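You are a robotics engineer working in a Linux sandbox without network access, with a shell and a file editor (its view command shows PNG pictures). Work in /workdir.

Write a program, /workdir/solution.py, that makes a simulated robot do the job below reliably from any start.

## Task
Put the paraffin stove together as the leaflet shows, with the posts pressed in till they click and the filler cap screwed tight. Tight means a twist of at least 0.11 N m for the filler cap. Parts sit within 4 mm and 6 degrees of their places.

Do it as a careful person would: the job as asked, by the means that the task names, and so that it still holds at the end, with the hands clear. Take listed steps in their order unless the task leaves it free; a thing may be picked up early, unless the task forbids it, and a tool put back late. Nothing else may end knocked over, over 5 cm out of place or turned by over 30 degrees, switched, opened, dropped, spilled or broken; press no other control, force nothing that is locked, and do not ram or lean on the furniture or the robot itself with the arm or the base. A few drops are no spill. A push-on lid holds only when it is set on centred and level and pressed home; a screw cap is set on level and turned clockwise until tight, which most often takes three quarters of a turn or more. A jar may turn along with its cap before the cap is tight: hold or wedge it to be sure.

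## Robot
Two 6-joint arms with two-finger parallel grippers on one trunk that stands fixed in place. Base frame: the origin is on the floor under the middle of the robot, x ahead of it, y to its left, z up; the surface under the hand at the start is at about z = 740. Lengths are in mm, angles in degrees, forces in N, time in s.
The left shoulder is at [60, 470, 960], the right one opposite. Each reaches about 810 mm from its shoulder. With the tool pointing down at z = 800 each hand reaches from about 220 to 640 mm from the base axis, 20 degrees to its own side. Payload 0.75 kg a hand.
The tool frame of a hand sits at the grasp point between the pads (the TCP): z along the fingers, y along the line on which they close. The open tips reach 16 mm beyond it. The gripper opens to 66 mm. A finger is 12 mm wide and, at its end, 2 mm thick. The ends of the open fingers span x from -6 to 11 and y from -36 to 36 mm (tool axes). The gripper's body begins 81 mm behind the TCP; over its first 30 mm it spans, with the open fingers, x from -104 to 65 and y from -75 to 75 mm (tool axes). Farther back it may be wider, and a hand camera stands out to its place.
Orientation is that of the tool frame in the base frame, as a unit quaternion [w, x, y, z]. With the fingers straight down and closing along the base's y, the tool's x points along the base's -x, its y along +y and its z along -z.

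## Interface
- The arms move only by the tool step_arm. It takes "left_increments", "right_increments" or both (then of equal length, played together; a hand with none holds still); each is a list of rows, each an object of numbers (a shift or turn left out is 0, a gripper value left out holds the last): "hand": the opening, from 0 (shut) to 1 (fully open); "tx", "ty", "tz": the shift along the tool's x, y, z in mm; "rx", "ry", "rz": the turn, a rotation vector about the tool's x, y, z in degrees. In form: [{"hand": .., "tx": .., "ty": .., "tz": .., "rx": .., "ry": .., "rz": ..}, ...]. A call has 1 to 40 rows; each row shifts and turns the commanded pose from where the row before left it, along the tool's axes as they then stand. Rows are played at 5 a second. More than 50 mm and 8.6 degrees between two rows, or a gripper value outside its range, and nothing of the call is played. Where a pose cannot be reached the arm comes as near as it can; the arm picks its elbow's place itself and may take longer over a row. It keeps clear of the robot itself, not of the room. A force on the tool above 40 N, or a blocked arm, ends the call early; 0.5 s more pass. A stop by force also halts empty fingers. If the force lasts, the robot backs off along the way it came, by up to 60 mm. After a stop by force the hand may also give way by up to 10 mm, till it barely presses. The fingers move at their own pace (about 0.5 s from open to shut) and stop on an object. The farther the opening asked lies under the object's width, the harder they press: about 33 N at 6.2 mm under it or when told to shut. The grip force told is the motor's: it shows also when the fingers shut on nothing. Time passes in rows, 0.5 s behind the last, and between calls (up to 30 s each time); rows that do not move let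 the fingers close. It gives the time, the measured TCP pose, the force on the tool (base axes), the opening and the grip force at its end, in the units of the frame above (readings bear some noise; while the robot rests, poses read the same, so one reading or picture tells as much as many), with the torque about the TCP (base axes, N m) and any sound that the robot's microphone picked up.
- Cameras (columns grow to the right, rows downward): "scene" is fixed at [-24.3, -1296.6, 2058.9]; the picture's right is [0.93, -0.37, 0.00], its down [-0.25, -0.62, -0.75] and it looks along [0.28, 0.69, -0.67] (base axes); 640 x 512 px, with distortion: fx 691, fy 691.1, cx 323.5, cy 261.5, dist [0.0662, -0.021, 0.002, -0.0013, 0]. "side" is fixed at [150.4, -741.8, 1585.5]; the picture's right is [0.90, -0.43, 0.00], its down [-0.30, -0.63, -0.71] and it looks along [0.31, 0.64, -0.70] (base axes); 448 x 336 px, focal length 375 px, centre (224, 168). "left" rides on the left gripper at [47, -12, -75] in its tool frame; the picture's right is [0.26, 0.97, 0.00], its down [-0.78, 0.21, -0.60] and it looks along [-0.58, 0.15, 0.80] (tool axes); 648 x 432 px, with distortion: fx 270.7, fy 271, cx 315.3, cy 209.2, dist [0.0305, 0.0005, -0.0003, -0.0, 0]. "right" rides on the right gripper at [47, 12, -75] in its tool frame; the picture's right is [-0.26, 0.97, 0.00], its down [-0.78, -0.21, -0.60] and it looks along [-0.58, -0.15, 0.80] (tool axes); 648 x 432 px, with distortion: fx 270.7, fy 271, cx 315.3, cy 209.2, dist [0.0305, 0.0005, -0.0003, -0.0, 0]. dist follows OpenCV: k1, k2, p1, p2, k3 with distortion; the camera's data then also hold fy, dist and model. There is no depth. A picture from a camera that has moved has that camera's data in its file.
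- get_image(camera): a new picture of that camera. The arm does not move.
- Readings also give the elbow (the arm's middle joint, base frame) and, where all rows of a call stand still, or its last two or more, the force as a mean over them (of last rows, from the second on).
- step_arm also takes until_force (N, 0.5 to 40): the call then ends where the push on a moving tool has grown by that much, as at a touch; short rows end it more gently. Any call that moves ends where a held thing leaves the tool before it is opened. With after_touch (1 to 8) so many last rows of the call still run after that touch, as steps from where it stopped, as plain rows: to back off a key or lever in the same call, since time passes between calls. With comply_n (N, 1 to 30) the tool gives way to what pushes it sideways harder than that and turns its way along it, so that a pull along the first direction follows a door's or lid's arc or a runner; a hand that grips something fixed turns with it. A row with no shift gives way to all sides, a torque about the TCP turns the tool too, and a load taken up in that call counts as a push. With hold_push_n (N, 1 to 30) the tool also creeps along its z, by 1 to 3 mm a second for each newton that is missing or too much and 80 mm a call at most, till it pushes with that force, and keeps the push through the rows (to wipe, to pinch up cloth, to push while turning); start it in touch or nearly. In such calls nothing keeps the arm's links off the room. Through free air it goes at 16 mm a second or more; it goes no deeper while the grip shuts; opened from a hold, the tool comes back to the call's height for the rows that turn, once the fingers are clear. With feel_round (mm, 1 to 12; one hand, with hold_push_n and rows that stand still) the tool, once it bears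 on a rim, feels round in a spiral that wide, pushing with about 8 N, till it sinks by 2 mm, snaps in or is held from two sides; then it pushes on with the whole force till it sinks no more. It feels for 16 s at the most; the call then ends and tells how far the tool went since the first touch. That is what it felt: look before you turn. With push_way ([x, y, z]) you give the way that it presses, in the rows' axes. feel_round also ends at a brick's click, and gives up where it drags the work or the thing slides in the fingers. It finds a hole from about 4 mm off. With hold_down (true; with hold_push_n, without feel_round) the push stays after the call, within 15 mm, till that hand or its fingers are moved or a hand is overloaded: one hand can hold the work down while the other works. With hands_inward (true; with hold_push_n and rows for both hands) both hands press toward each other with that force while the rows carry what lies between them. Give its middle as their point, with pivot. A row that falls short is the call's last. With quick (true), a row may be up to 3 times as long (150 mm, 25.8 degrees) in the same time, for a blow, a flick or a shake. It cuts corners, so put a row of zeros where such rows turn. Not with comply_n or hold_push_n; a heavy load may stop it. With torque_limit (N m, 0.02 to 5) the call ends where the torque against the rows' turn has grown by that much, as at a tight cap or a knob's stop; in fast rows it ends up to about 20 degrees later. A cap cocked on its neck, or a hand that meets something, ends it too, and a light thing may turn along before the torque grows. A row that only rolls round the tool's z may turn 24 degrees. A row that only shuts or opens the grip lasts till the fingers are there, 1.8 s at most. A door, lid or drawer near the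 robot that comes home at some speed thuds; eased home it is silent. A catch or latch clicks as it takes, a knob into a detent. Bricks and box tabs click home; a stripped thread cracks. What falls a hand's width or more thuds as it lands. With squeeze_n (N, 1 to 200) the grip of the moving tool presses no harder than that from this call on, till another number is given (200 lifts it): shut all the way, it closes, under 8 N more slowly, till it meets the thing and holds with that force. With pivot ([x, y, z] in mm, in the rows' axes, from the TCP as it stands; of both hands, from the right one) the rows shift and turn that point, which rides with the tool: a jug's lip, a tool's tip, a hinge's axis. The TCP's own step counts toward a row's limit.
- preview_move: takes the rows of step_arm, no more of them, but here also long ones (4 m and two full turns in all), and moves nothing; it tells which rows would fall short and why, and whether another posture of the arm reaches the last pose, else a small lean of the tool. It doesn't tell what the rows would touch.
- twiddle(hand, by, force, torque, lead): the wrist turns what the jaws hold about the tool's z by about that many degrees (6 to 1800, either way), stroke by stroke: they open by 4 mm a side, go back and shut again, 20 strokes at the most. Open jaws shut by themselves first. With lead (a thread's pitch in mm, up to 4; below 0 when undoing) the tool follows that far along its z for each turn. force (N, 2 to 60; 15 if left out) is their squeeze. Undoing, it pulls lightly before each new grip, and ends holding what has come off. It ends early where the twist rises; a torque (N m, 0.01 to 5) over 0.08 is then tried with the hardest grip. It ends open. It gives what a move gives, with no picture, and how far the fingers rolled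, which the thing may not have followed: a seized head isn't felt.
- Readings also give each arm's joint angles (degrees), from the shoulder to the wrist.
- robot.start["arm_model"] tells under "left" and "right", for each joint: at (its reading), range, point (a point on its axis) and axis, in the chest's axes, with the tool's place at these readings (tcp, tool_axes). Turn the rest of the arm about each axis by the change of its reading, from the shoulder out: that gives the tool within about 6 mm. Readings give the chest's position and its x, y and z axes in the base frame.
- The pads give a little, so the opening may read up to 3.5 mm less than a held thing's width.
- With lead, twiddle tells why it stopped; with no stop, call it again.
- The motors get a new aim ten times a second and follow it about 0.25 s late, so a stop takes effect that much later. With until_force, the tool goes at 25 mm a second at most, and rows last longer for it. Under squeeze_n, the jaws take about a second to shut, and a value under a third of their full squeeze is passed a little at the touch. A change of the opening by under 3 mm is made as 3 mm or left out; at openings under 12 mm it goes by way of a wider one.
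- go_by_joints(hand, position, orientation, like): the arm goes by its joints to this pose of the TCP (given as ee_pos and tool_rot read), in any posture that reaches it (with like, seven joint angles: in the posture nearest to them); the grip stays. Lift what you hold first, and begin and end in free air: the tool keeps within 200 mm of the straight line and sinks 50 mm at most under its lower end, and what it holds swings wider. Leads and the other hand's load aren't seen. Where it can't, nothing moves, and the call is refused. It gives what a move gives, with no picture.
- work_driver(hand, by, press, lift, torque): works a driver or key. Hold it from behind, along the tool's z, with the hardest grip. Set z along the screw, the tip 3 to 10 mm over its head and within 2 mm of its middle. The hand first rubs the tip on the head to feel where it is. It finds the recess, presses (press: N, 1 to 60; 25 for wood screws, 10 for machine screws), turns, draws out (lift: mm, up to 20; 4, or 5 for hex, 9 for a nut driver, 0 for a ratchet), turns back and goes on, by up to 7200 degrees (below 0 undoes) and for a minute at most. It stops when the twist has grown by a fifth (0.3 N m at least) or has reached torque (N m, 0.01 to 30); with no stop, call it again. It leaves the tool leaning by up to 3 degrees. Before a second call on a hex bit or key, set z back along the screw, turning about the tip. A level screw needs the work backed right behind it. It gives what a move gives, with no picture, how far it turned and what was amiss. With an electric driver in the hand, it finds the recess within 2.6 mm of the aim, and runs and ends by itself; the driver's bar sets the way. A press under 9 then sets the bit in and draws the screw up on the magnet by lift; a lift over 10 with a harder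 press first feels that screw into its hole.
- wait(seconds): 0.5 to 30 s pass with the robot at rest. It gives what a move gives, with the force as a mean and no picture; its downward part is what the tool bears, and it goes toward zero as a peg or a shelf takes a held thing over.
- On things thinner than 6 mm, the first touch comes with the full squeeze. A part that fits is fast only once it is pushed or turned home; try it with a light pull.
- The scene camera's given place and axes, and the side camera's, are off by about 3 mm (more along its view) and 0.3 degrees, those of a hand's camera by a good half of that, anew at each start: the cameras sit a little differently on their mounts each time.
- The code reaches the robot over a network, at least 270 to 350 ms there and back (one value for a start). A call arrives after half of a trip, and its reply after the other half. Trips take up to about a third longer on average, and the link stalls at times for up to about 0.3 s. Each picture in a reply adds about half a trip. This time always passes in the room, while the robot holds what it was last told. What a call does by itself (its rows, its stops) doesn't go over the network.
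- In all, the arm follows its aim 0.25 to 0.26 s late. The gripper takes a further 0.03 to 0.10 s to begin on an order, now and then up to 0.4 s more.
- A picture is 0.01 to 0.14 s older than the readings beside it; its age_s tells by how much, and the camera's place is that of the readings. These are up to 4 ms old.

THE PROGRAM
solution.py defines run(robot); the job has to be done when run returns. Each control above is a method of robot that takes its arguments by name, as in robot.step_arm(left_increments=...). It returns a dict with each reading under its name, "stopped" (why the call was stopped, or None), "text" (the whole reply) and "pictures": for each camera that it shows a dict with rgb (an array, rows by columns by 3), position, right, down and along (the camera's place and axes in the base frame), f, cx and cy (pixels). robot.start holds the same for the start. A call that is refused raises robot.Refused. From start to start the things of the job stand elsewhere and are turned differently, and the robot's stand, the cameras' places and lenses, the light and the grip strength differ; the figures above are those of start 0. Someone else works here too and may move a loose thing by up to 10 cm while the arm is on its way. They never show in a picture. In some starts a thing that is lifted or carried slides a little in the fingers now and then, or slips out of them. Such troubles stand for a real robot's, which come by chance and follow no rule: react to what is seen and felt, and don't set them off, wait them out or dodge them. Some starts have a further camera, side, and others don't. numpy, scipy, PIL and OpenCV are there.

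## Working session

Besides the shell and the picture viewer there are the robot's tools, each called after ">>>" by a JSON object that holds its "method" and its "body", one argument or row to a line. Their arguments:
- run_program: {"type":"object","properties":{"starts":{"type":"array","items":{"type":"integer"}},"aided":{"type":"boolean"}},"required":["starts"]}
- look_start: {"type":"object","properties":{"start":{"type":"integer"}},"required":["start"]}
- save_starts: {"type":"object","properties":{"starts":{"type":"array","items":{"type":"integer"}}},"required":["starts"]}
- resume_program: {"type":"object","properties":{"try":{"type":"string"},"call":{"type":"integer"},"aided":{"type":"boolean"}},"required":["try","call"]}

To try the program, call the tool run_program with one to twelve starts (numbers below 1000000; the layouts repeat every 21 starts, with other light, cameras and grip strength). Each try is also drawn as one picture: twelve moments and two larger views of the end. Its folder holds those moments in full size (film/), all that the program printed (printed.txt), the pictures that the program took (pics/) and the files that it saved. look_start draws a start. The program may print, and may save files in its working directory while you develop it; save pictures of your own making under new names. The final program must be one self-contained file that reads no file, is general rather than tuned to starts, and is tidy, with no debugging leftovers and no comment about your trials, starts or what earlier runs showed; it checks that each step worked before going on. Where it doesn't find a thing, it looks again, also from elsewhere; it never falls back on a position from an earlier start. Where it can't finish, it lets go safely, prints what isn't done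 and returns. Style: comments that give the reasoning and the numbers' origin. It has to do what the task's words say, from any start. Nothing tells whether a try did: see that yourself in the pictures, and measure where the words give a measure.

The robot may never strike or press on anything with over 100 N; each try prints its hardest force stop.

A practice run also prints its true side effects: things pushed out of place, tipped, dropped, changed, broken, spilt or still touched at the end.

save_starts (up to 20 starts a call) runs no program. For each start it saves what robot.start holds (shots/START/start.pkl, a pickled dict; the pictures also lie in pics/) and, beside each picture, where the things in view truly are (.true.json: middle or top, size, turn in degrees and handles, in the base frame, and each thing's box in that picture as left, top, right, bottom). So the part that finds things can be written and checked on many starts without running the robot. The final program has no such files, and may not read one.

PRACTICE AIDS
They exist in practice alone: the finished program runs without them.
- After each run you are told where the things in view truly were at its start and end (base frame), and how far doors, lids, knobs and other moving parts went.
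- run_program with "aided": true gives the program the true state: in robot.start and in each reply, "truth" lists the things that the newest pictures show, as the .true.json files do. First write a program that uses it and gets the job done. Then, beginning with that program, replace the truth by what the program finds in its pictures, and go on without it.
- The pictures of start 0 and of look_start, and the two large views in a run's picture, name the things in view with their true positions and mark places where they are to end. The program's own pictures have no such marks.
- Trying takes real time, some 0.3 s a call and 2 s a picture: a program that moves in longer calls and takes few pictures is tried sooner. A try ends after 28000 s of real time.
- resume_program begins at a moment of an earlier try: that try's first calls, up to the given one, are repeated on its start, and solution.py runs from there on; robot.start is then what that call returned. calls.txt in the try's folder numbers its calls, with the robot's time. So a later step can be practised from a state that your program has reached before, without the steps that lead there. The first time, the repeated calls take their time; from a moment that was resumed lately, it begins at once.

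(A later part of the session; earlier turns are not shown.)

```bash
cd /workdir && cat src/c_belief.py src/d_arm.py
```

```text
# ---------------------------------------------------------------- what is known, and how well

class Belief:
    """One Gaussian over the errors of both arms and the poses of all things."""

    def __init__(self):
        self.x, self.cov = np.zeros(0), np.zeros((0, 0))

    def add(self, sigmas):
        index = len(self.x) + np.arange(len(sigmas))
        self.x, self.cov = np.r_[self.x, np.zeros(len(sigmas))], np.pad(self.cov, (0, len(sigmas)))
        self.fade(index, sigmas)
        return index

    def fade(self, index, sigmas, keep=0.0):
        """Forget these entries, wholly or all but a share, in favour of zero with that spread."""
        self.x[index] *= keep
        self.cov[index] *= keep
        self.cov[:, index] *= keep
        self.loosen(index, np.multiply(sigmas, np.sqrt(1 - keep ** 2)))

    def loosen(self, index, sigmas):
        self.cov[index, index] += np.square(sigmas)

    def linearise(self, pose_of, index):
        """A pose that depends on these entries, its derivatives, and its covariance."""
        pose = pose_of(self.x)
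        back, slopes = inv(pose), np.zeros((6, len(self.x)))
        for i in index:
            x = self.x.copy()
            x[i] += 1e-3
            step = back @ pose_of(x)
            slopes[:, i] = np.r_[step[:3, 3], np.degrees([step[2, 1], step[0, 2], step[1, 0]])] * 1e3
        return pose, slopes, slopes @ self.cov @ slopes.T

    def learn(self, slopes, prior, change, information):
        """Take in that a linearised pose was found changed by so much."""
        gain = self.cov @ slopes.T @ inv(prior)
        self.x += gain @ change
        self.cov -= gain @ (prior - inv(inv(prior) + information)) @ gain.T
        self.cov = (self.cov + self.cov.T) / 2


class Thing:
    """A body at parent * frame * (small unknown pose) * local; the parent is a thing or an arm.
    Its marks are things that sit on it, and tell its place where they hide it. Its origin is the seat
    that it was taken from."""

    def __init__(self, belief, name, shape=None, period=0):
        self.belief, self.name, self.shape, self.period = belief, name, shape, period
        self.index = belief.add(np.zeros(6))
        self.parent = self.frame = self.local = self.origin = None
        self.lost, self.clicked, self.marks = True, False, []

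    def put(self, parent, frame, sigmas, local=np.eye(4)):
        self.parent, self.frame, self.local, self.lost = parent, frame, local, False
        self.belief.fade(self.index, sigmas)

    def with_marks(self):
        """One shape for the thing and its marks."""
        lathes = [(material, apply(mark.frame, (*axis[:2], 0)), np.add(profile, (0, mark.frame[2, 3])))
                  for mark in self.marks for material, axis, profile in mark.shape.lathes]
        return Shape(self.shape.lathes + lathes, self.shape.boxes)

    def is_known(self):
        return not self.lost and (not isinstance(self.parent, Thing) or self.parent.is_known())

    def lies(self):
        return tilt(self.pose()) > 60

    def relative(self, x=None):
        return self.frame @ to_pose((self.belief.x if x is None else x)[self.index]) @ self.local

    def pose(self, x=None):
        return self.parent.pose(x) @ self.relative(x) if self.parent else self.relative(x)

    def depends(self):
        return set(self.index) | (self.parent.depends() if self.parent else set())


class Seat(NamedTuple):
    """A place for a part, which rides with the thing that it is on."""
    parent: Thing
    frame: np.ndarray

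    def pose(self):
        return self.parent.pose() @ self.frame
# ---------------------------------------------------------------- the arms

# Upper arm, forearm and hand, from robot.start["arm_model"]. Joint vectors here are: azimuth, upper
# arm from the vertical, elbow, forearm roll, wrist pitch, wrist roll.
LINKS = np.array([305.85, 300.0, 199.7])
OPEN = 66.0
# The joint readings are off by some degrees, the links and the shoulder by some millimetres.
ARM_SIGMAS = np.r_[[2.0] * 3, [3.0] * 3, [2.0] * 3, [1.5] * 3]
MOUNT_SIGMAS = np.r_[[1.5] * 3, [0.3] * 3]
# What these leave unexplained; it changes as the arm moves on.
SLACK_SIGMAS = np.r_[[0.7] * 3, [0.15] * 3]
# Degrees that each joint gives for a N m, measured by pressing.
COMPLIANCE = np.array([0, 0.17, 0.155, 1.5, 0.4, 1.5])


def joint_frames(q, links=LINKS):
    """The frames at shoulder, elbow, wrist and tool, from the shoulder's place."""
    shoulder = turn('z', q[0]) @ turn('y', q[1])
    elbow = shoulder @ shift(z=links[0]) @ turn('y', q[2])
    wrist = elbow @ shift(z=links[1]) @ turn('z', q[3]) @ turn('y', q[4])
    return shoulder, elbow, wrist, wrist @ turn('z', q[5]) @ shift(z=links[2])


def joints_for(tool, links=LINKS):
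    upper, fore, hand = links
    wrist = apply(tool, (0, 0, -hand))
    span = min(norm(wrist), upper + fore - 1e-3)
    slant = np.degrees(np.arctan2(norm(wrist[:2]), wrist[2]))
    first = slant - np.degrees(np.arccos((upper ** 2 + span ** 2 - fore ** 2) / (2 * upper * span)))
    second = slant + np.degrees(np.arccos((fore ** 2 + span ** 2 - upper ** 2) / (2 * fore * span)))
    rest = (turn('z', bearing(wrist)) @ turn('y', second)).T @ tool
    return np.r_[bearing(wrist), first, second - first, Rotation.from_matrix(rest[:3, :3]).as_euler('ZYZ', degrees=True)]


def lattice(low, high, step):
    axes = [np.linspace(a, b, 2 + int((b - a) / step)) for a, b in zip(low, high)]
    return np.stack(np.meshgrid(*axes), -1).reshape(-1, 3)


def finger_points(opening):
    """Measured in pictures: a finger widens from 12 to 48 mm and thickens from 3 to 24 mm."""
    x, y, z = lattice((-1, 0, -55), (1, 1, 16.5), 7).T
    x, y, z = np.r_[x, 0 * x], np.r_[y, y], np.r_[z, z]
    half = np.c_[x * np.interp(z, (-55, 16.5), (24, 6)), opening / 2 + y * np.interp(z, (-55, -10, 16.5), (24, 12.5, 3)), z]
    return np.vstack([half, half * (1, -1, 1)])


def body_points(side):
    """The fingers' rail, the camera, the motor and the wrist."""
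    return np.vstack([lattice((-24, -75, -100), (24, 75, -70), 16),
                      lattice((36, -12.7 * side - 13, -95), (65, -12.7 * side + 13, -66), 11),
                      lattice((-104, -28, -135), (-30, 28, -95), 20), lattice((-32, -32, -240), (32, 32, -100), 33)])


def camera_mount(side):
    """The hand camera's pose in the tool frame: it looks at a point 10 mm behind the TCP."""
    place = np.array([47.3, -12.7 * side, -75.0])
    along = ((0, 0, -10) - place) / norm((0, 0, -10) - place)
    right = np.array([along[1], -along[0], 0]) / norm(along[:2])
    mount = shift(*place)
    mount[:3, :3] = np.c_[right, np.cross(along, right), along]
    return mount


class Arm:
    """Moves one hand to true poses, by making up for the reading's errors and the joints' friction."""

    def __init__(self, robot, belief, name):
        self.robot, self.belief, self.name = robot, belief, name
        self.side = 1 if name == 'left' else -1
        self.base = shift(*np.add(robot.start['chest position'], (60, 470 * self.side, 0)))
        self.mount, self.body = camera_mount(self.side), body_points(self.side)
        self.held, self.least_opening, self.pair, self.tree = None, 0.0, (), (None, None)
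        self.errors, self.mount_errors = belief.add(ARM_SIGMAS), belief.add(MOUNT_SIGMAS)
        self.slack = belief.add(SLACK_SIGMAS)
        self.reading_bias, self.pictures = np.zeros(6), 0
        self.drag, self.way = np.zeros((2, 6)), np.zeros(6)
        self.q, self.heard = None, ''
        self.read(robot.start)
        self.command, self.anchored = self.q, False

    # -- where it is

    def read(self, reply):
        w, x, y, z = reply[self.name + '_tool_rot']
        self.reading = shift(*reply[self.name + '_ee_pos'])
        self.reading[:3, :3] = Rotation.from_quat([x, y, z, w]).as_matrix()
        self.opening, self.posture = reply[self.name + '_opening'], reply[self.name + '_joint angles']
        self.heard += str(reply.get('heard') or '') + ' '
        self.force = np.array(reply[self.name + '_ft_force'])
        self.torque = np.array(reply[self.name + '_wrist_torque'])
        q = joints_for(inv(self.base) @ self.reading @ to_pose(self.reading_bias))
        if self.q is not None:
            # Some 60 degrees of joint motion make the slack a new one.
            self.belief.fade(self.slack, SLACK_SIGMAS, np.exp(-norm(q - self.q) / 60))
        self.q = q

    def read_camera(self, camera):
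        """A picture's camera pose is the finer reading; the other one is trimmed to agree with it."""
        tool = camera @ inv(self.mount)
        self.pictures += 1
        self.reading_bias += (to_six(inv(self.reading) @ tool) - self.reading_bias) / min(self.pictures, 15)
        self.q = joints_for(inv(self.base) @ tool)

    def pose(self, x=None, q=None):
        x = self.belief.x if x is None else x
        errors = x[self.errors]
        tool = joint_frames((self.q if q is None else q) + errors[:6], LINKS + errors[6:9])[-1]
        return self.base @ shift(*errors[9:]) @ tool @ to_pose(x[self.slack])

    def has_clicked(self):
        """Whether a push fit has snapped home, and not popped out since."""
        return max(self.heard.rfind('snap'), self.heard.rfind('click')) > self.heard.rfind('pop')

    def depends(self):
        return set(self.errors) | set(self.slack)

    def solve(self, pose):
        """The joint readings at which the tool truly has this pose."""
        errors = self.belief.x[self.errors]
        tool = inv(self.base @ shift(*errors[9:])) @ pose @ inv(to_pose(self.belief.x[self.slack]))
        return joints_for(tool, LINKS + errors[6:9]) - errors[:6]

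    def can_reach(self, pose, bend=22):
        """The elbow has to stay bent and the wrist too, or friction cannot be made up for."""
        q = self.solve(pose)
        return q[1] < 76 and q[2] > bend and abs(q[3]) < 100 and 10 < q[4] < 120 and abs(q[5]) < 160

    def outside(self):
        """A search tree of points on the hand and along the forearm."""
        if self.tree[0] is not self.q:
            _, elbow, wrist, _ = (self.base @ frame for frame in joint_frames(self.q))
            forearm = apply(elbow, lattice((-35, -35, 0), (35, 35, LINKS[1]), 40))
            hand = apply(self.pose(), np.vstack([self.body, finger_points(self.opening)]))
            self.tree = self.q, cKDTree(np.vstack([forearm, hand]))
        return self.tree[1]

    def heading(self, place):
        return bearing(np.subtract(place[:2], self.base[:2, 3]))

    # -- moving

    def lag(self, q, way):
        """How far the joints rest from their command after moving this way (-1, 0 or 1 each): sag
        and friction, both growing with the levers (m) of the arm's weight; fitted to free moves."""
        shoulder, elbow, wrist, tool = joint_frames(q)
        at_elbow, at_wrist, at_tool = (frame[:3, 3] @ polar(1e-3, q[0]) for frame in (elbow, wrist, tool))
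        hand = np.cross(tool[:3, 3] - wrist[:3, 3], (0, 0, -1e-3))
        upper = 0.35 * at_elbow + 0.5 * at_wrist + 0.15 * at_tool
        sag = np.array([0, 0.05 + 3.36 * upper, 1.57 * (0.7 * at_wrist + 0.3 * at_tool - at_elbow),
                        4.6 * hand @ elbow[:3, 2], 1.1 * hand @ wrist[:3, 1], 0])
        friction = np.array([0.11, 0.47 + 1.78 * upper, 0.4, 0.12, 0.2, 0.19])
        return sag - way * friction + self.drag[0] + way * self.drag[1]

    def call(self, control, **arguments):
        try:
            reply = control(**arguments)
        except self.robot.Refused as refusal:
            self.anchored = False
            raise Trouble(f'a move of the {self.name} arm was refused: {refusal}')
        self.read(reply)
        if reply['stopped'] or (self.held and self.opening < self.least_opening):
            # Both arms now hold where they are, by commands that can only be guessed.
            for arm in self.pair:
                arm.read(reply)
                arm.command, arm.way, arm.anchored = arm.q - arm.lag(arm.q, 0), np.zeros(6), False
            raise Trouble(reply['stopped'] or f'the {self.held.name} slipped out')

    def jump(self, pose):
        """Go by the joints. As this command is absolute, the rows after it start from a known pose."""
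        q = self.solve(pose)
        command = q - self.lag(q, 0)
        aim = self.base @ joint_frames(command)[-1]
        x, y, z, w = Rotation.from_matrix(aim[:3, :3]).as_quat()
        self.command, self.way, self.anchored = command, np.zeros(6), True
        self.call(self.robot.go_by_joints, hand=self.name, position=list(aim[:3, 3]), orientation=[w, x, y, z], like=self.posture)

    def send(self, commands, widths=(), **options):
        """Play commanded joint vectors, one a row, with the openings (mm) of the first rows."""
        rows, before = [], joint_frames(self.command)[-1]
        for q, width in zip(commands, list(widths) + [None] * len(commands)):
            after = joint_frames(q)[-1]
            step = to_six(inv(before) @ after)
            count = int(np.ceil(max(norm(step[:3]) / 48, norm(step[3:]) / 8.4, 1e-9)))
            stations = [before @ to_pose(step * k / count) for k in range(count + 1)]
            for a, b in zip(stations, stations[1:]):
                rows.append(dict(zip(('tx', 'ty', 'tz', 'rx', 'ry', 'rz'), map(float, to_six(inv(a) @ b)))))
                if width is not None:
                    rows[-1]['hand'] = float(np.clip(width / OPEN, 0, 1))
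            before = after
        for first in range(0, len(rows), 40):
            self.call(self.robot.step_arm, **{self.name + '_increments': rows[first:first + 40]}, **options)
        self.command = commands[-1]

    def follow(self, path, width=None):
        """Lead the joints along a path. Each command runs ahead by the friction; the last one takes
        that lead back, since a joint creeps on as long as it is left under tension."""
        commands, before, way = [], self.q, np.zeros(6)
        pace = np.clip(np.abs(np.subtract(path, self.q)).max(0) / 0.05, 0, 1)
        for q in path:
            way = np.where(np.abs(q - before) > 1e-4, np.sign(q - before) * pace, way)
            commands.append(q - self.lag(q, way))
            before = q
        commands += [commands[-1]] * 2 + [path[-1] - self.lag(path[-1], 0)]
        self.way = np.zeros(6)
        self.send(commands, [width])
        miss = np.clip(self.q - path[-1], -0.8, 0.8)
        self.drag += 0.15 * miss, 0.08 * miss * way

    def route(self, poses, speed):
        """Joint vectors through these poses at up to so many mm a row, in arcs about the shoulder,
        easing in at the start and out at the end."""
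        def unroll(pose):
            heading = self.heading(pose[:3, 3])
            return heading, turn('z', -heading) @ inv(self.base) @ pose

        stops = [unroll(pose) for pose in [self.pose()] + list(poses)]
        legs = [(b[0] - a[0], to_six(inv(a[1]) @ b[1])) for a, b in zip(stops, stops[1:])]
        # A degree counts as 10 mm at the shoulder and as 5 mm at the tool.
        marks = np.cumsum([0] + [max(np.hypot(10 * swing, norm(step[:3])), 5 * norm(step[3:]), 1e-6) for swing, step in legs])
        count = int(np.ceil(1.5 * marks[-1] / speed))
        share = np.arange(1, count + 1) / count
        path = []
        for mark in marks[-1] * share ** 2 * (3 - 2 * share):
            leg = min(np.searchsorted(marks, mark), len(legs)) - 1
            part = (mark - marks[leg]) / (marks[leg + 1] - marks[leg])
            (heading, start), (swing, step) = stops[leg], legs[leg]
            path.append(self.solve(self.base @ turn('z', heading + part * swing) @ start @ to_pose(part * step)))
        return path

    def move(self, *poses, speed=36, width=None):
        self.follow(self.route(poses, speed), width)

    def settle(self, pose, within):
        """If the last move missed its pose, aim again, past it by a share of the misses."""
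        aim = pose
        for _ in range(3):
            miss = self.pose()[:3, 3] - pose[:3, 3]
            log('miss', miss, self.q - self.solve(aim), self.drag[:, 1:3].ravel())
            if norm(miss) < within:
                return
            aim = shift(*-miss / 2) @ aim
            self.move(aim)

    def sideways(self, point, aside):
        """The change of azimuth and wrist that moves a point of the hand or its load aside."""
        pose = self.pose()
        wrist = apply(pose, (0, 0, -LINKS[2]))
        frame = shift(*wrist) @ turn('z', self.heading(wrist))
        out, across = np.dot(aside, frame[:2, :2])
        change = self.solve(frame @ turn('y', -np.degrees(out / (wrist[2] - point[2]))) @ inv(frame) @ pose) - self.q
        change[0] += np.degrees(across / norm(point[:2] - self.base[:2, 3]))
        return change

    def sink(self, down, sideways=0):
        """Carry the command on downward by so much. Joints that keep their direction keep their
        friction and follow closely. So shoulder and elbow only sink, and any way aside is left to
        the azimuth and the wrist, which turn back easily."""
        rate = self.solve(shift(z=-1) @ self.pose()) - self.q
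        change = down * rate + sideways
        way = np.where(np.abs(change) > (0.025, 9, 9, 0.08, 0.08, 0.1), np.sign(change), self.way)
        way[1:3] = np.clip(rate[1:3] / 0.015, -1, 1)
        start = self.command + self.lag(self.q, self.way) - self.lag(self.q, way)
        self.way, rows = way, 2 + int(down / 5)
        self.send([start + change * k / rows for k in range(1, rows + 1)])

    def press(self, force, point, sideways=0):
        """Bear harder by so many newtons on a point. To sink on would tip the hand over, so each joint
        is given just the lead that makes its share of a plumb force."""
        local = apply(inv(self.pose()), point)
        levers = [(apply(self.pose(q=self.q + step), local)[2] - point[2]) / np.radians(1000) for step in np.eye(6)]
        change = -force * np.multiply(levers, COMPLIANCE) + sideways
        self.send([self.command + change / 2, self.command + change])

    def relax(self, width=None):
        """Take all tension out of the joints, and only then move the fingers."""
        self.way = np.zeros(6)
        self.send([self.q - self.lag(self.q, 0)] * 2, [None, width])

    def grip(self, width, **options):
        self.send([self.command], [width], **options)
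```

```bash
cd /workdir && cat src/e_vision.py
```

```text
# ---------------------------------------------------------------- seeing

# Each material's looks, taken from pictures of it: mean and spread of log brightness, of log
# red/green and of log green/blue, all against the table in the same picture.
LOOKS = {
    TABLE: ((-0.15, 0, 0), (0.28, 0.03, 0.04)),
    GREEN: ((-0.65, -0.55, 0.08), (0.4, 0.19, 0.08)),
    BLACK: ((-1.1, -0.05, -0.13), (0.27, 0.05, 0.08)),
    BRASS: ((-0.45, 0.12, 0.52), (0.35, 0.07, 0.17)),
    RED: ((-0.65, 0.88, -0.09), (0.35, 0.24, 0.11)),
    WHITE: ((0.14, -0.06, -0.13), (0.2, 0.03, 0.045)),
    WOOD: ((-0.7, 0.25, 0.08), (0.25, 0.05, 0.05)),
    SHINY: ((-0.8, 0, 0.1), (0.42, 0.25, 0.3)),
    RIM: ((0.0, -0.1, -0.15), (0.28, 0.05, 0.08)),
    MESH: ((-0.5, -0.02, -0.01), (0.28, 0.07, 0.06)),
}
# A finger (x, distance from its pad, z in the tool frame) and the gripper's body with the camera.
FINGER = np.array([(-3, 0, 16.5), (8.5, 0, 16.5), (8.5, 3, 16.5), (-3, 3, 16.5),
                   (-30, 0, -55), (24, 0, -55), (24, 34, -55), (-30, 34, -55)])
CARRIER = np.array([(x, y, z) for x in (-30, 24) for y in (14, 52) for z in (-36, -70)])
BODY = np.array([(x, y, z) for x in (-104, 75) for y in (-75, 75) for z in (-55, -200)])


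def sample(image, pixels):
    pixels = np.asarray(pixels, np.float32)
    return cv2.remap(image, pixels.reshape(len(pixels), -1, 2), None, cv2.INTER_LINEAR,
                     borderMode=cv2.BORDER_REPLICATE).reshape(pixels.shape[:-1] + image.shape[2:])


def camera_pose(picture):
    pose = shift(*picture['position'])
    pose[:3, :3] = Rotation.from_matrix(np.c_[picture['right'], picture['down'], picture['along']]).as_matrix()
    return pose


class View:
    """A hand camera's picture, with what is needed to compare shapes with it."""

    def __init__(self, picture, arm, other):
        self.arm, self.q = arm, arm.q
        self.focal = np.array([picture['f'], picture.get('fy', picture['f'])])
        self.centre = np.array([picture['cx'], picture['cy']])
        self.distortion = np.array(picture.get('dist', np.zeros(5)), float)
        self.image = cv2.GaussianBlur(picture['rgb'].astype(np.float32), (0, 0), 0.5)
        self.free = np.zeros(self.image.shape[:2], np.float32)
        self.free[2:-2, 2:-2] = 1
        for hand in (arm, other):
            for side in (-1, 1):
                for corners in (FINGER, CARRIER):
                    self.hide(hand.pose(), (corners + (0, hand.opening / 2, 0)) * (1, side, 1))
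        self.hide(other.pose(), BODY)
        self.free = cv2.erode(self.free, np.ones((5, 5)))

        red, green, blue = cv2.split(np.log(self.image + 10))
        light = (red + green + blue) / 3
        self.colour = np.dstack([light, red - green, green - blue])
        # The tan table is the yardstick for exposure and colour cast.
        tan = (np.abs(red - green - 0.15) < 0.15) & (np.abs(green - blue - 0.27) < 0.17) & (light > 4.4) & (self.free > 0)
        table = np.median(self.colour[tan], axis=0) if tan.sum() > 500 else (5.1, 0.15, 0.27)
        self.colour -= np.float32(table)
        self.maps = {}

    def hide(self, pose, corners):
        """Blank out a convex body."""
        corners = apply(inv(self.pose()) @ pose, corners)
        points = (corners[:, None, None] + (corners[:, None] - corners[:, None, None])
                  * np.linspace(0, 1, 12)[:, None]).reshape(-1, 3)
        points = points[points[:, 2] > 0.35 * norm(points, axis=1)]
        if len(points):
            cv2.fillConvexPoly(self.free, cv2.convexHull(np.int32(self.project(points).round())), 0)

    def pose(self, x=None):
        x = self.arm.belief.x if x is None else x
        return self.arm.pose(x, self.q) @ self.arm.mount @ to_pose(x[self.arm.mount_errors])

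    def project(self, points):
        flat = points[..., :2] / np.maximum(points[..., 2:], 1)
        x, y = flat[..., 0], flat[..., 1]
        k1, k2, p1, p2, k3 = self.distortion
        r = np.minimum(x * x + y * y, 3)
        grow = 1 + r * (k1 + r * (k2 + r * k3))
        return np.stack([x * grow + 2 * p1 * x * y + p2 * (r + 2 * x * x),
                         y * grow + 2 * p2 * x * y + p1 * (r + 2 * y * y)], -1) * self.focal + self.centre

    def likeness(self, material):
        """For each pixel, from 0 to 1, how well it could show this material."""
        if material not in self.maps:
            mean, spread = np.float32(LOOKS[material])
            off = np.square((self.colour - mean) / spread).sum(2)
            self.maps[material] = 1 / (1 + np.square(off / 7))
        return self.maps[material]

    def distinct(self, material):
        """Where this material shows and the table does not. Perforated steel mirrors the table, and
        is told from it by its holes: brightness that changes in every direction."""
        if material not in (MESH, RIM):
            return self.likeness(material) * (1 - self.likeness(TABLE)) * self.free
        down, right = np.gradient(self.colour[..., 0])
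        a, b, c = (cv2.GaussianBlur(part, (0, 0), 2.5) for part in (right * right, down * down, right * down))
        grain = np.sqrt(np.maximum((a + b) / 2 - np.hypot((a - b) / 2, c), 0))
        return np.clip((grain - 0.01) / 0.02, 0, 1) * self.likeness(MESH) * self.free


class Edges:
    """The edge points that a shape shows at a pose in the camera's frame, among other things."""

    def __init__(self, view, shape, pose, others=(), step=3.0, masked=True):
        eye = inv(pose)[:3, 3]
        points, tangents = shape.outline(eye, step * norm(eye - shape.middle) / view.focal[0])
        seen = apply(pose, points)
        pixels = view.project(seen)
        keep = ((sample(view.free, pixels) > 0.99) | (not masked)) & (seen[:, 2] > 20)
        self.share = keep.mean()
        points, seen, pixels, tangents = points[keep], seen[keep], pixels[keep], tangents[keep] @ pose[:3, :3].T
        distance = norm(seen, axis=1)
        across = np.cross(seen, tangents)
        across /= norm(across, axis=1)[:, None] + 1e-9
        # One ray a little to either side tells what the edge parts, and whether it is hidden.
        rays = np.vstack([seen / distance[:, None] + side * 0.6 / view.focal[0] * across for side in (-1, 1)])
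        depth, material = shape.cast(eye, rays @ pose[:3, :3])
        own = np.isfinite(depth)
        for other, other_pose in others:
            other_depth, other_material = other.cast(inv(other_pose)[:3, 3], rays @ other_pose[:3, :3])
            nearer = other_depth < depth
            depth[nearer], material[nearer], own[nearer] = other_depth[nearer], other_material[nearer], False
        behind = np.minimum(depth.reshape(2, -1) - distance, 99)
        material, own = material.reshape(2, -1), own.reshape(2, -1)
        # A ray that grazes a round side enters it well before the outline's own point.
        graze = np.where(behind.max(0) > 4, 2 + np.sqrt(shape.radius * distance / view.focal[0] * 1.5), 3)
        keep = ((behind.min(0) > -graze) & ((np.abs(behind) < graze) & own).any(0)
                & ((material[0] != material[1]) | (behind.max(0) > 6)))
        along = view.project(seen + 0.1 * tangents) - pixels
        normals = np.c_[-along[:, 1], along[:, 0]] / (norm(along, axis=1)[:, None] + 1e-9)
        normals *= np.sign(((view.project(seen + across) - pixels) * normals).sum(1))[:, None]
        # The nearer side comes first, and normals point away from it.
        flip = np.where(material[0] != material[1], np.where(np.abs(behind[0] - behind[1]) > 4, behind[1] < behind[0],
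                                                             material[1] < material[0]), behind[1] < behind[0])
        self.points, self.pixels = points[keep], pixels[keep]
        self.normals = np.where(flip[:, None], -normals, normals)[keep]
        self.material = np.where(flip, material[::-1], material)[:, keep]
        self.own = np.where(flip, own[::-1], own)[:, keep]

    def slopes(self, view, pose):
        """How many pixels each point moves along its normal for a small change of the pose."""
        moved = [view.project(apply(pose @ to_pose(1e-2 * unit), self.points)) for unit in np.eye(6)]
        return (((np.array(moved) - self.pixels) * self.normals).sum(2) * 1e2).T

    def candidates(self, view, reach):
        """The six likeliest edges along each normal: how far off they lie, and their worth (0 to 1)."""
        steps = np.arange(-reach - 2, reach + 2.1, 0.5)
        line = self.pixels[:, None] + steps[:, None] * self.normals[:, None]
        beside = 1.2 * self.normals[:, None, ::-1] * (1, -1)
        colour = sum(sample(view.image, line + k * beside) for k in (-1, 0, 1)) / 3
        jump = norm(colour[:, 5:-1] - colour[:, 1:-5], axis=2)
        before, here, after = jump[:, :-2], jump[:, 1:-1], jump[:, 2:]
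        contrast = here / (colour[:, 4:-4].mean(2) + 40)
        worth = contrast ** 2 / (contrast ** 2 + 0.12 ** 2) * (here > before) * (here >= after)
        for side, sign in enumerate((-1, 1)):
            for material in np.unique(self.material[side]):
                rows = self.material[side] == material
                # Colours bleed across an edge, so they are read both near it and farther off.
                like = np.maximum(*(sample(view.likeness(material), line[rows, 4:-4] + sign * away * self.normals[rows, None])
                                    for away in (1.5, 3)))
                # What lies behind a body is less certain than the body itself.
                worth[rows] *= np.where(self.own[side, rows, None], 0.1 + 0.9 * like, 0.5 + 0.5 * like)
        worth *= sample(view.free, line[:, 4:-4]) > 0.5
        offsets = steps[4:-4] + 0.25 * np.clip((before - after) / np.minimum(before - 2 * here + after, -1e-6), -1, 1)
        best = np.argsort(-worth * (1 - 0.3 * np.abs(offsets) / reach), axis=1)[:, :6]
        return np.take_along_axis(offsets, best, 1), np.take_along_axis(worth, best, 1)


def match(view, shape, pose, prior, others, guess=None):
    """Fit a shape's edges to the picture, near a pose with this covariance. Gives a score from 0 to 1,
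    the number of edge points, the change of the pose and the information that the edges hold on it."""
    random = np.random.default_rng(0)
    change = np.zeros(6) if guess is None else guess
    stiffness, score, information = inv(prior), 0.0, np.zeros((6, 6))
    for again in range(4):
        now = pose @ to_pose(change)
        edges = Edges(view, shape, now, others)
        if len(edges.points) < 12:
            return 0.0, 0, change, np.zeros((6, 6))
        # Steps are taken in the frame of the pose as it now stands; this turns them into changes.
        into = np.array([to_six(to_pose(change) @ to_pose(1e-2 * unit)) - change for unit in np.eye(6)]).T * 1e2
        slopes = edges.slopes(view, now) @ inv(into)
        # Search widely by drawing poses, but no farther than the edges' slopes hold (about 7 pixels).
        cov = inv(stiffness + slopes.T @ slopes / len(slopes) / (7.0, 3.0, 1.5, 1.5)[again] ** 2)
        spread = np.sqrt(np.einsum('ij,jk,ik->i', slopes, cov, slopes))
        offsets, worth = edges.candidates(view, int(np.clip(3 * np.percentile(spread, 90), 4, 24)))
        step, few = np.zeros(6), slice(None, None, 1 + len(slopes) // 250)
        while True:
            width = np.sqrt(np.trace(slopes @ cov @ slopes.T) / len(slopes))
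            if width < 0.7:
                break
            draws = np.vstack([step, step + random.standard_normal((500, 6)) @ np.linalg.cholesky(cov).T])
            miss = np.float32(draws @ slopes[few].T)[:, :, None] - np.float32(offsets[few])
            fit = (np.float32(worth[few]) / (1 + np.square(miss / np.float32(0.6 + 0.4 * width)))).max(2).mean(1)
            merit = 100 * fit - 0.5 * (((change + draws) @ stiffness) * (change + draws)).sum(1)
            best = draws[np.argsort(-merit)[:20]]
            step, cov = best[:5].mean(0), 0.5 * np.cov(best.T) + 0.2 * cov
        # Least squares on the nearest edges. Blur makes each kind of edge lie a little off; that
        # offset is fitted along and left out again.
        kinds = np.unique(edges.material[0] * 16 + edges.material[1], return_inverse=True)[1]
        full = np.c_[slopes, np.eye(kinds.max() + 1)[kinds]]
        step = np.r_[step, np.zeros(kinds.max() + 1)]
        held = np.eye(len(step)) / 0.35 ** 2
        held[:6, :6] = stiffness
        for width in (1.2, 0.9, 0.7, 0.6, 0.6):
            miss = offsets - (full @ step)[:, None]
            weights = worth / (1 + (miss / width) ** 2) ** 2
            pick = np.arange(len(full)), weights.argmax(1)
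            # Neighbouring points err alike, so that many count for no more than 100 of 0.5 pixels each.
            weight = weights[pick] * min(1, 100 / len(full)) / 0.5 ** 2
            normal = full.T * weight @ full + held
            step += np.linalg.solve(normal, full.T @ (weight * miss[pick]) - held @ (step + np.pad(change, (0, len(step) - 6))))
        change = change + step[:6]
        # In a busy patch edges are met anywhere, so what is met 3 pixels aside is taken off.
        on, before, behind = ((worth / (1 + (offsets - (full @ step)[:, None] + aside) ** 2)).max(1).mean() for aside in (0, -3, 3))
        score = on - (before + behind) / 2
        information = inv(inv(normal)[:6, :6]) - stiffness
        if np.sqrt(np.mean((slopes @ step[:6]) ** 2)) < 0.8:
            break
    return score, len(full), change, information


def best_turn(view, shape, pose, angles):
    """The pose turned about its own axis to where the most edges meet."""
    def merit(angle):
        edges = Edges(view, shape, pose @ turn('z', angle))
        if not len(edges.points):
            return 0
        offsets, worth = edges.candidates(view, 3)
        return ((worth / (1 + (offsets / 1.5) ** 2)).max(1) - 0.2).sum()

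    return pose @ turn('z', max(angles, key=merit))


def search(view, shape, floor, reach, rest):
    """Likely places, best first, of a shape that rests so on a plane (in the camera's frame), within
    reach of its origin. This goes by colour alone: the body's just inside its edges, not so outside."""
    maps = np.zeros((len(LOOKS),) + view.free.shape, np.float32)
    # Bright steel takes on any colour, so it is only used for rods, which have little else.
    materials = {piece[0] for piece in shape.lathes + shape.boxes} - (set() if shape.is_rod else {SHINY})
    for material in materials:
        maps[material] = cv2.GaussianBlur(view.distinct(material), (0, 0), 1.5)
    anything = maps.max(0) > 0.5
    height, width = view.free.shape
    cell = 70.0
    fine = np.linspace(-0.45, 0.45, 10) * cell
    moves = np.array([(a, b, 0) for a in fine for b in fine])
    cells = np.arange(-round(reach / cell), round(reach / cell) + 1) * cell
    found = []
    for x, y in ((x, y) for x in cells for y in cells if np.hypot(x, y) < reach + cell / 2):
        here = floor @ shift(x, y)
        middle = apply(here @ rest, shape.middle)
        size = view.focal[0] * (shape.bound + cell / 2) / max(middle[2], 1)
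        (left, top), (right, bottom) = np.int32([view.project(middle) - size, view.project(middle) + size]).clip(0)
        if middle[2] < 60 or norm(middle) > 600 or anything[top:bottom, left:right].sum() < 60:
            continue
        for yaw in range(0, 360, 6) if tilt(rest) else range(0, 180, 12) if shape.boxes else (0,):
            pose = here @ turn('z', yaw) @ rest
            edges = Edges(view, shape, pose, step=9, masked=False)
            telling = (edges.material[0] != edges.material[1]) & np.isin(edges.material[0], list(materials)) & (edges.material[1] != MESH)
            if telling.sum() < 6:
                continue
            pixels = view.project(apply(pose, edges.points[telling]) + (moves @ floor[:3, :3].T)[:, None])
            like = []
            for side in (-2.5, 5):
                u, v = np.int32(pixels + side * edges.normals[telling] + 0.5).transpose(2, 0, 1)
                u, v = u.clip(0, width - 1), v.clip(0, height - 1)
                like.append(maps[edges.material[0, telling], v, u])
            shown = view.free[v, u]
            merit = ((like[0] - like[1]) * shown).sum(1) / (shown.sum(1) + 0.3 * telling.sum() + 1)
            found.append((merit.max(), here @ shift(*moves[merit.argmax()]) @ turn('z', yaw)))
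    return sorted(found, key=lambda entry: -entry[0])
```

```bash
cd /workdir && cat src/f_bench.py src/h_steps.py
```

```text
# ---------------------------------------------------------------- the bench: looking and getting about

TABLE_HEIGHT = 740.0
TABLE_SIGMAS = np.array([0, 0, 2, 0.1, 0.1, 0])
STANDING = np.array([10, 10, 0.3, 0.1, 0.1, 10])
# True matches score 0.25 to 0.6, false ones mostly under 0.1.
SEEN, FOUND = 0.16, 0.2
# More evidence than a chance match of a few points gives.
PROOF = 3.0
UPRIGHT = np.eye(4)


class Guess(NamedTuple):
    """Where a lost thing may be, and how far (sigmas) from there."""
    seat: Seat
    nudge: np.ndarray
    rest: np.ndarray = UPRIGHT


class Bench:
    """Both arms and all things, with the means to find things and to keep clear of them."""

    def __init__(self, robot):
        self.robot, self.belief = robot, Belief()
        self.left, self.right = (Arm(robot, self.belief, name) for name in ('left', 'right'))
        self.left.pair = self.right.pair = self.left, self.right
        self.table = Thing(self.belief, 'table')
        self.table.put(None, shift(z=TABLE_HEIGHT), TABLE_SIGMAS)
        self.things, self.attempt, self.random = [], 0, np.random.default_rng(0)
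        self.tank = self.new('tank', TANK, 360)

    def new(self, name, shape, period=0):
        self.things.append(Thing(self.belief, name, shape, period))
        return self.things[-1]

    def known(self, but=()):
        return [thing for thing in self.things if thing.is_known() and thing not in but]

    def other(self, arm):
        return self.right if arm is self.left else self.left

    def photo(self, arm):
        picture = self.robot.get_image(camera=arm.name)['pictures'][arm.name]
        arm.read_camera(camera_pose(picture))
        return View(picture, arm, self.other(arm))

    def compare(self, view, thing, guess=None):
        """Match a thing near where it is believed to be: score, number of points, and what Belief.learn takes."""
        index = view.arm.depends() | set(view.arm.mount_errors) | thing.depends()
        pose, slopes, prior = self.belief.linearise(lambda x: inv(view.pose(x)) @ thing.pose(x), index)
        prior = prior + np.diag([0.1, 0.1, 0.1, 0.03, 0.03, 0.03]) ** 2
        others = [(other.shape, inv(view.pose()) @ other.pose()) for other in self.known([thing])]
        score, count, change, information = match(view, thing.shape, pose, prior, others,
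                                                  None if guess is None else to_six(inv(pose) @ guess))
        return score, count, (slopes, prior, change, information)

    def track(self, view, thing, guess=None):
        """Learn from a picture, if it shows the thing within 4.5 sigmas of the belief. Gives the evidence:
        above zero only then, and the weightier either way the more edges should have shown."""
        score, count, (slopes, prior, change, information) = self.compare(view, thing, guess)
        evidence = min(count, 100) * (score - 0.1)
        if score < SEEN or change @ inv(prior) @ change > 4.5 ** 2:
            return min(evidence, 0)
        self.belief.learn(slopes, prior, change, information)
        return evidence

    def sight(self, views, thing, nudge):
        """The evidence, if it is proof, that a thing is within a nudge (sigmas) of where it is believed to
        be. A fit can stick at wrong edges, so wide searches from either view may outbid the close one."""
        best = PROOF, self.belief.x, self.belief.cov
        _, x, cov = best
        for share, order, weight in ((0.15, 1, 1.0), (1, 1, 0.8), (1, -1, 0.8))[:len(views) + 1]:
            self.belief.x, self.belief.cov = x.copy(), cov.copy()
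            self.belief.loosen(thing.index, np.multiply(nudge, share))
            evidence = weight * sum(self.track(view, each) for each in (thing, *thing.marks) for view in views[::order])
            log('   evidence', thing.name, share, order, round(evidence, 1), 'best', round(best[0], 1)) if (evidence < 10 if share < 1 else evidence > best[0]) else 0
            if evidence > best[0]:
                best = evidence, self.belief.x, self.belief.cov
        evidence, self.belief.x, self.belief.cov = best
        return evidence if evidence > PROOF else 0

    def weigh(self, views, thing, guesses, enough):
        """Believe the guess that the pictures bear out best, if they give enough evidence for it."""
        x, cov, before = self.belief.x, self.belief.cov, dict(vars(thing))
        best = enough, x, cov, before
        for seat, nudge, rest in guesses:
            self.belief.x, self.belief.cov = x.copy(), cov.copy()
            thing.put(*seat, np.multiply(nudge, 0.1), rest)
            evidence = self.sight(views, thing, nudge)
            log('  guess', thing.name, seat.pose()[:3, 3], tilt(rest).round(), round(evidence, 1), thing.pose()[:3, 3], tilt(thing.pose()).round()) if evidence else 0
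            # One rod is easily taken for its neighbour.
            if evidence > best[0] and (not thing.shape.is_rod or self.is_vacant(thing, thing.pose(), 0.9)):
                best = evidence, self.belief.x, self.belief.cov, dict(vars(thing))
        evidence, self.belief.x, self.belief.cov, state = best
        vars(thing).update(state)
        return evidence > enough

    def is_vacant(self, thing, pose, level=0.1):
        """Whether a find at this pose keeps clear, at that share of its height, of all that is known.
        Nothing can be mistaken for the tank."""
        inner = thing.shape.radius * (0.4 if thing.shape.boxes else 0.9)
        ring = apply(pose, [polar(radius, angle, level * thing.shape.top) for radius in (0, inner / 2, inner) for angle in range(0, 360, 45)])
        return thing is self.tank or all(other.shape.gap(apply(inv(other.pose()), ring)).min() > 0
                                         for other in self.known([thing, self.left.held, self.right.held]))

    def spot(self, view, thing, around, reach, rest=UPRIGHT, spread=1.0):
        """Search the table round a place. Gives the pose (camera frame) of the best find, or None."""
        floor = inv(view.pose()) @ self.table.pose() @ shift(around[0], around[1])
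        core = thing.with_marks().core()
        others = [(other.shape, inv(view.pose()) @ other.pose()) for other in self.known([thing])]
        into = np.kron(np.eye(2), rest[:3, :3])
        prior = into.T @ np.diag([8, 8, 1.5 * spread, 0.4 * spread, 0.4 * spread, 8]) ** 2 @ into
        best = FOUND, None
        finds = [place @ rest for merit, place in search(view, core, floor, reach, rest)
                 if merit > 0.15 and self.is_vacant(thing, view.pose() @ place @ rest)]
        for pose in finds[:4]:
            score, _, change, _ = match(view, core, pose, prior, others)
            # A corner alone fits anywhere, so what is mostly out of sight counts for less.
            score *= min(1, 0.3 + Edges(view, core, pose).share)
            if score > best[0]:
                best = score, pose @ to_pose(change)
        return best[1]

    def turned(self, view, thing, pose):
        """Find how a spotted thing is turned. Of its like turns, one that was pushed aside has the
        nearest to its last."""
        if not thing.period:
            return pose
        last = bearing((inv(view.pose() @ pose) @ thing.pose())[:, 0]) if thing.parent else 0
        span = min(thing.period, 180) if thing.parent else thing.period
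        return best_turn(view, thing.with_marks(), pose, last + np.arange(-span / 2, span / 2, 2.5))

    def on_table(self, pose, height=0.0):
        """The level seat, so high over the table, that lies under a pose."""
        pose = inv(self.table.pose()) @ pose
        return Seat(self.table, shift(*pose[:2, 3], height) @ turn('z', bearing(pose[:, 0])))

    # -- calibration

    def viewpoint(self, arm, target, heading, lean, distance, roll=0.0, row=14.0):
        """A tool pose whose camera has the target so far ahead, so many degrees in from the tool's z:
        between and before the fingers."""
        pose = pointing((0, 0, 0), heading, lean, roll)
        ray = np.array([-np.sin(np.radians(row)), 0.07 * arm.side, np.cos(np.radians(row))])
        return shift(*(target - apply(pose, arm.mount[:3, 3] + distance * ray / norm(ray)))) @ pose

    def sight_tank(self, view):
        """While an arm's errors are still large, the tank is searched for round where it should show."""
        pose = self.spot(view, self.tank, self.tank.pose()[:2, 3], 120, spread=8)
        if pose is None:
            return []
        believed = inv(pose) @ inv(view.pose()) @ self.tank.pose()
        pose = pose @ turn('z', bearing(believed[:, 0]))
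        return [(view, pose)] if self.track(view, self.tank, guess=pose) > PROOF else []

    def first_sighting(self, arm):
        """Look for the tank from high up, as the arm's errors are not known yet."""
        self.tank.parent, self.tank.lost = None, True
        for place in ((480, 0), (480, 200 * arm.side), (330, 100 * arm.side), (620, 100 * arm.side)):
            arm.move(self.viewpoint(arm, np.r_[place, TABLE_HEIGHT + 90], arm.heading(place), 20, 320, row=20))
            view = self.photo(arm)
            pose = self.spot(view, self.tank, place, 350, spread=8)
            if pose is not None:
                pose = self.turned(view, self.tank, pose)
                self.tank.put(*self.on_table(view.pose() @ pose), STANDING * (6, 6, 1, 1, 1, 1))
                if self.track(view, self.tank, guess=pose) > PROOF:
                    return view, inv(view.pose()) @ self.tank.pose()
                self.tank.parent, self.tank.lost = None, True
        raise Trouble('the tank was not found')

    def forget_errors(self, keep_offsets):
        self.belief.fade(self.table.index, TABLE_SIGMAS)
        for arm in (self.left, self.right):
            offsets = self.belief.x[arm.errors[:6]]
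            self.belief.fade(arm.errors, ARM_SIGMAS)
            self.belief.fade(arm.mount_errors, MOUNT_SIGMAS)
            self.belief.x[arm.errors[:6]] = offsets * keep_offsets

    def refit(self, sightings):
        """The first fits were linearised far from the truth, so they are done again from here. Gives the
        arms of those that agree."""
        self.tank.put(self.table, self.tank.relative(), STANDING)
        self.forget_errors(keep_offsets=True)
        agreed = []
        for view, pose in sightings:
            self.belief.fade(view.arm.slack, SLACK_SIGMAS)
            agreed += [view.arm] if self.track(view, self.tank, guess=pose) > PROOF else []
        for arm in (self.left, self.right):
            self.belief.fade(arm.slack, SLACK_SIGMAS)
        return agreed

    def home(self, arm):
        place = (330, 340 * arm.side, 1040)
        return pointing(place, arm.heading(place), 15)

    def view_tank(self, arm, swing, lean, roll, distance):
        target = apply(self.tank.pose(), (0, 0, DECK))
        poses = (self.viewpoint(arm, target, arm.heading(target) + swing, lean + more, distance, roll, 18) for more in range(0, 25, 4))
        pose = next(filter(arm.can_reach, poses), None)
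        if pose is None:
            return []
        arm.move(pose)
        return self.sight_tank(self.photo(arm))

    def calibrate(self):
        """Learn each arm's errors from views of the tank in many postures, high ones first."""
        self.forget_errors(keep_offsets=False)
        for arm in sorted((self.left, self.right), key=lambda arm: abs(arm.reading[1, 3])):
            arm.jump(self.home(arm))
        sightings = [self.first_sighting(self.left)]
        for arm in (self.left, self.right):
            for posture in ((5, 25, 0, 310), (20, 12, 40, 280), (-20, 12, -40, 280), (-22, 42, 30, 240),
                            (22, 42, -30, 240), (0, 48, 0, 210), (0, 25, 0, 210)):
                sightings += self.view_tank(arm, *posture)
            arm.move(self.home(arm))
        agreed = self.refit(sightings)
        # All this is void if the tank has not stood still.
        closing = self.view_tank(self.left, 0, 30, 0, 280)
        self.left.move(self.home(self.left))
        log('calibration', len(sightings), agreed.count(self.left), agreed.count(self.right), len(closing))
        if not closing or min(agreed.count(self.left), agreed.count(self.right)) < 5 - self.attempt:
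            raise Trouble('the views of the tank do not agree')
# ---------------------------------------------------------------- the job

def leaning(place, leans):
    return [pointing(place, 0, lean) for lean in leans]


def either_way_up(grips):
    return [grip @ turn('z', roll) for grip in grips for roll in (0, 180)]


def tip_grips(radius, height):
    """For a rod on the table: the fingers' lowest corners touch the table beside it."""
    return either_way_up(pointing((radius, 0, height), 0, lean) @ shift(6, 0, -16.5) for lean in (36, 44, 52, 60))


def wall_grips(radius):
    """One finger inside a tube and one outside, 15 mm deep, leaning along the wall."""
    return [grip for side in (-1, 1) for grip in leaning((0, side * radius, 82), (20, 26, 32, 38))]


def rim_grips():
    """Pinch the rim, leaning in against the plate's sag, with one of its holes right under the camera."""
    return [turn('z', 60 + side * angle) @ pointing((-114.3, 0, 2), 0, 6, 90 * side) @ shift(z=-16)
            for angle in (14, 19) for side in (-1, 1)]


def prong_grips():
    """Take a prong end to end: the ring then hangs under the line between the pads, and cannot swing."""
    return [turn('z', 45) @ pointing((-62.5, 0, 29), 90 * side, lean) for lean in (30, 36, 42, 48) for side in (-1, 1)]


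CAP_PART = Part([pointing((0, 0, 20), 0)], opening=50, width=32.8, squeeze=15, release=42, hover=22, entry=6, play=0.8, watch=0)
WICK_PART = Part(leaning((0, 0, 98), (32, 38, 44, 50, 56)), opening=24, width=8, squeeze=20, release=18,
                 hover=112, entry=95, play=0.9, watch=220, stop=34, fallen=tip_grips(4, 88))
NARROW_PART = Part(leaning((0, 0, 70), (26, 32, 38, 44)), opening=OPEN, width=57, squeeze=20, release=OPEN,
                   hover=48, entry=6, play=1.5, watch=230, fallen=either_way_up(leaning((0, 0, 70), (32, 40, 48))))
WIDE_PART = Part(wall_grips(47), opening=22, width=3, squeeze=30, release=12, hover=100, entry=9, play=1.0, watch=230, tips=True)
JACKET_PART = WIDE_PART._replace(grips=wall_grips(65), entry=7, play=1.2)
SPREADER_PART = Part(leaning((-4, 0, 28.5), (28, 34, 40)), opening=34, width=14, squeeze=20, release=26,
                     hover=24, entry=6, play=1.2, watch=230)
POST_PART = Part(leaning((0, 0, 118), (26, 32, 38, 44, 50, 56)), opening=26, width=10, squeeze=40, release=20,
                 hover=40, entry=18, play=0.8, watch=230, stop=-8, push=30, fallen=tip_grips(5, 108))
PLATE_PART = Part(rim_grips(), opening=15, width=3, squeeze=200, release=12,
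                  hover=60, entry=14, play=1.2, watch=310, stop=4, deep=True, tips=True)
SUPPORT_PART = Part(prong_grips(), opening=OPEN, width=59, squeeze=200, release=OPEN,
                    hover=40, entry=11, play=1.5, watch=280, tips=True)
POST_FOOT = 55.5


class Assembly(Hands):

    def __init__(self, robot):
        super().__init__(robot)
        self.cap, self.plate = self.new('filler cap', CAP), self.new('drip plate', PLATE, 120)
        self.wicks = self.new('wick rack', rack_shape(WICK_RACK, wick_pieces, WICK_HOLES), 180)
        self.posts = self.new('post rack', rack_shape(POST_RACK, post_pieces, POST_HOLES), 180)
        self.narrow, self.wide = self.new('narrow sleeve', NARROW), self.new('wide sleeve', WIDE)
        self.jacket, self.spreader = self.new('heat jacket', JACKET), self.new('flame spreader', SPREADER)
        self.support = self.new('pot support', SUPPORT, 90)

    def scores(self, count):  # dev
        return [round(float(x['score']), 2) for x in self.robot.fits[-count:]]  # dev

    def look_round(self):
        self.persist(self.calibrate, attempts=3)
        self.survey(self.right, [self.narrow, self.wide, self.jacket, self.spreader, self.support])
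        self.go_home(self.right)
        self.survey(self.left, [self.cap, self.wicks, self.posts, self.plate])

    def place(self, arm, thing, part, x=0.0, y=0.0, z=0.0):
        self.persist(self.fit, arm, thing, part, Seat(self.tank, shift(x, y, z)))
        if thing.name in ('heat jacket', 'post', 'drip plate'):
            self.tank.marks.append(thing)

    def hold_tank(self, arm, work):
        """Press the shut fingers on the tank's shoulder, across from the neck, so that it cannot turn."""
        spots = (apply(self.tank.pose(), polar(100, angle * arm.side, 55)) for angle in (40, 55, 70, 85))
        options = [(0, pointing(spot, arm.heading(spot) + swing, lean) @ shift(z=-16.5))
                   for spot in spots for swing in (-30, -15, 0, 15, 30) for lean in (20, 30, 40)]
        hand = np.vstack([self.other(arm).body, finger_points(42)])
        taken = np.vstack([apply(shift(z=z) @ work @ turn('z', roll), hand) for z in (0, 50) for roll in (-20, 20)])
        pose = self.best_beside(arm, options, 0, taken, [self.tank])
        self.travel(arm, shift(z=18) @ pose, width=0)
        start = arm.pose()[2, 3]  # dev
        free_force = self.touch(arm, pose[:3, 3])
        self.bear_down(arm, arm.pose()[:3, 3], free_force + 14)
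        log('hold tank', arm.q.round(), start - arm.pose()[2, 3], arm.force)
        if arm.force[2] < free_force + 10:
            raise Trouble('the tank could not be held')

    def tighten_cap(self):
        """Turn in strokes of 40 degrees, which is all the room that the burner leaves the fingers. Their
        squeeze limits the twist: they slip at 0.17 to 0.3 N m, before the thread or the tank gives."""
        arm, holder, seat = self.left, self.right, Seat(self.tank, shift(*NECK[:2], 57.3))
        grip = pointing((0, 0, 23), 0, 0, -20)
        if self.tank.lost:
            self.find(self.tank)
        self.travel(arm, shift(z=40) @ seat.pose() @ grip, width=CAP_PART.release)
        self.look(arm, CAP_PART)
        self.hold_tank(holder, seat.pose() @ grip @ turn('z', 20))
        self.look(arm, CAP_PART)
        arm.move(seat.pose() @ grip, speed=14)
        arm.settle(seat.pose() @ grip, 1.5)
        start, stroke, squeeze, twists, tight = arm.command, 40, 12, [], 0
        while tight < 2 and len(twists) < 36:
            drift = arm.pose()[2, 3] - (seat.pose() @ grip)[2, 3]
            if drift > 2:
                start = start + 0.4 * drift * (arm.solve(shift(z=-1) @ arm.pose()) - arm.q)
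            arm.send([arm.command, start, start, start + np.eye(6)[5] * stroke], [CAP_PART.release, None, 0], squeeze_n=squeeze)
            twists.append(arm.torque[2])
            # The wrist's own friction shows in the first, free turns.
            twist = twists[-1] - min(np.median(twists[:7]), 0.05)
            log(len(twists), twists[-1], round(twist, 2), arm.opening, (inv(seat.pose()) @ arm.pose())[:3, 3], holder.force)
            # With a noise of 0.025 N m, one high reading or two fair ones prove the 0.11 N m.
            tight += int(twist > 0.13) + int(twist > 0.17)
            # Fingers that slip far walk off the cap, so the last strokes are short.
            stroke, squeeze = (15, min(squeeze + 2, 18)) if twist > 0.07 else (40, squeeze)
        arm.relax(CAP_PART.release)
        arm.move(shift(z=45) @ arm.pose(), speed=16)
        holder.move(shift(z=40) @ holder.pose(), speed=16)
        if tight < 2:
            raise Trouble('the filler cap did not get tight')
        self.cap.put(self.tank, seat.frame, (0.5, 0.5, 3, 0.5, 0.5, 0))
        self.verify(arm, self.cap, CAP_PART, seat)

    def screw_on_cap(self):
        self.place(self.left, self.cap, CAP_PART, *NECK[:2], 64)
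        self.persist(self.tighten_cap, attempts=3)

    def draw_rod(self, rack, half, pieces, holes, name):
        """Single out the rod nearest to the left arm."""
        if rack.lost:
            self.find(rack)
        holes.sort(key=lambda hole: norm(apply(rack.pose(), hole) - self.left.base[:3, 3]))
        rod = self.new(name, Shape(pieces()))
        rod.put(rack, shift(*holes.pop(0)), (0.3, 0.3, 0.3, 0.7, 0.7, 0))
        rack.shape = rack_shape(half, pieces, holes)
        return rod

    def put_in_wicks(self):
        holes = list(WICK_HOLES)
        for tube in TUBES:
            self.place(self.left, self.draw_rod(self.wicks, WICK_RACK, wick_pieces, holes, 'wick'), WICK_PART, *tube[:2], 6)

    def put_on_burner(self):
        self.place(self.right, self.narrow, NARROW_PART, z=DECK)
        self.place(self.right, self.wide, WIDE_PART, z=DECK)
        self.place(self.right, self.jacket, JACKET_PART, z=DECK)
        self.place(self.right, self.spreader, SPREADER_PART, z=DECK + 73)

    def press_in_posts(self):
        holes = list(POST_HOLES)
        for socket in SOCKETS:
            self.place(self.left, self.draw_rod(self.posts, POST_RACK, post_pieces, holes, 'post'), POST_PART, *socket[:2], POST_FOOT)

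    def put_on_plate(self):
        self.place(self.left, self.plate, PLATE_PART, z=POST_FOOT + 122)

    def put_on_support(self):
        self.place(self.right, self.support, SUPPORT_PART, z=POST_FOOT + 125)

    def steps(self):
        return [('finding the parts', self.look_round), ('filler cap', self.screw_on_cap), ('wicks', self.put_in_wicks),
                ('sleeves, jacket and spreader', self.put_on_burner), ('posts', self.press_in_posts),
                ('drip plate', self.put_on_plate), ('pot support', self.put_on_support)]


def run(robot):
    job = Assembly(robot)
    steps = job.steps()
    try:
        while steps:
            steps[0][1]()
            steps.pop(0)
        print('The stove is put together.')
    except Trouble as trouble:
        print(f'Stopped, as {trouble}. Not done: {"; ".join(name for name, _ in steps)}.')
    try:
        job.persist(job.finish, attempts=3)
    except Trouble as trouble:
        print(f'The hands are not clear, as {trouble}.')
```

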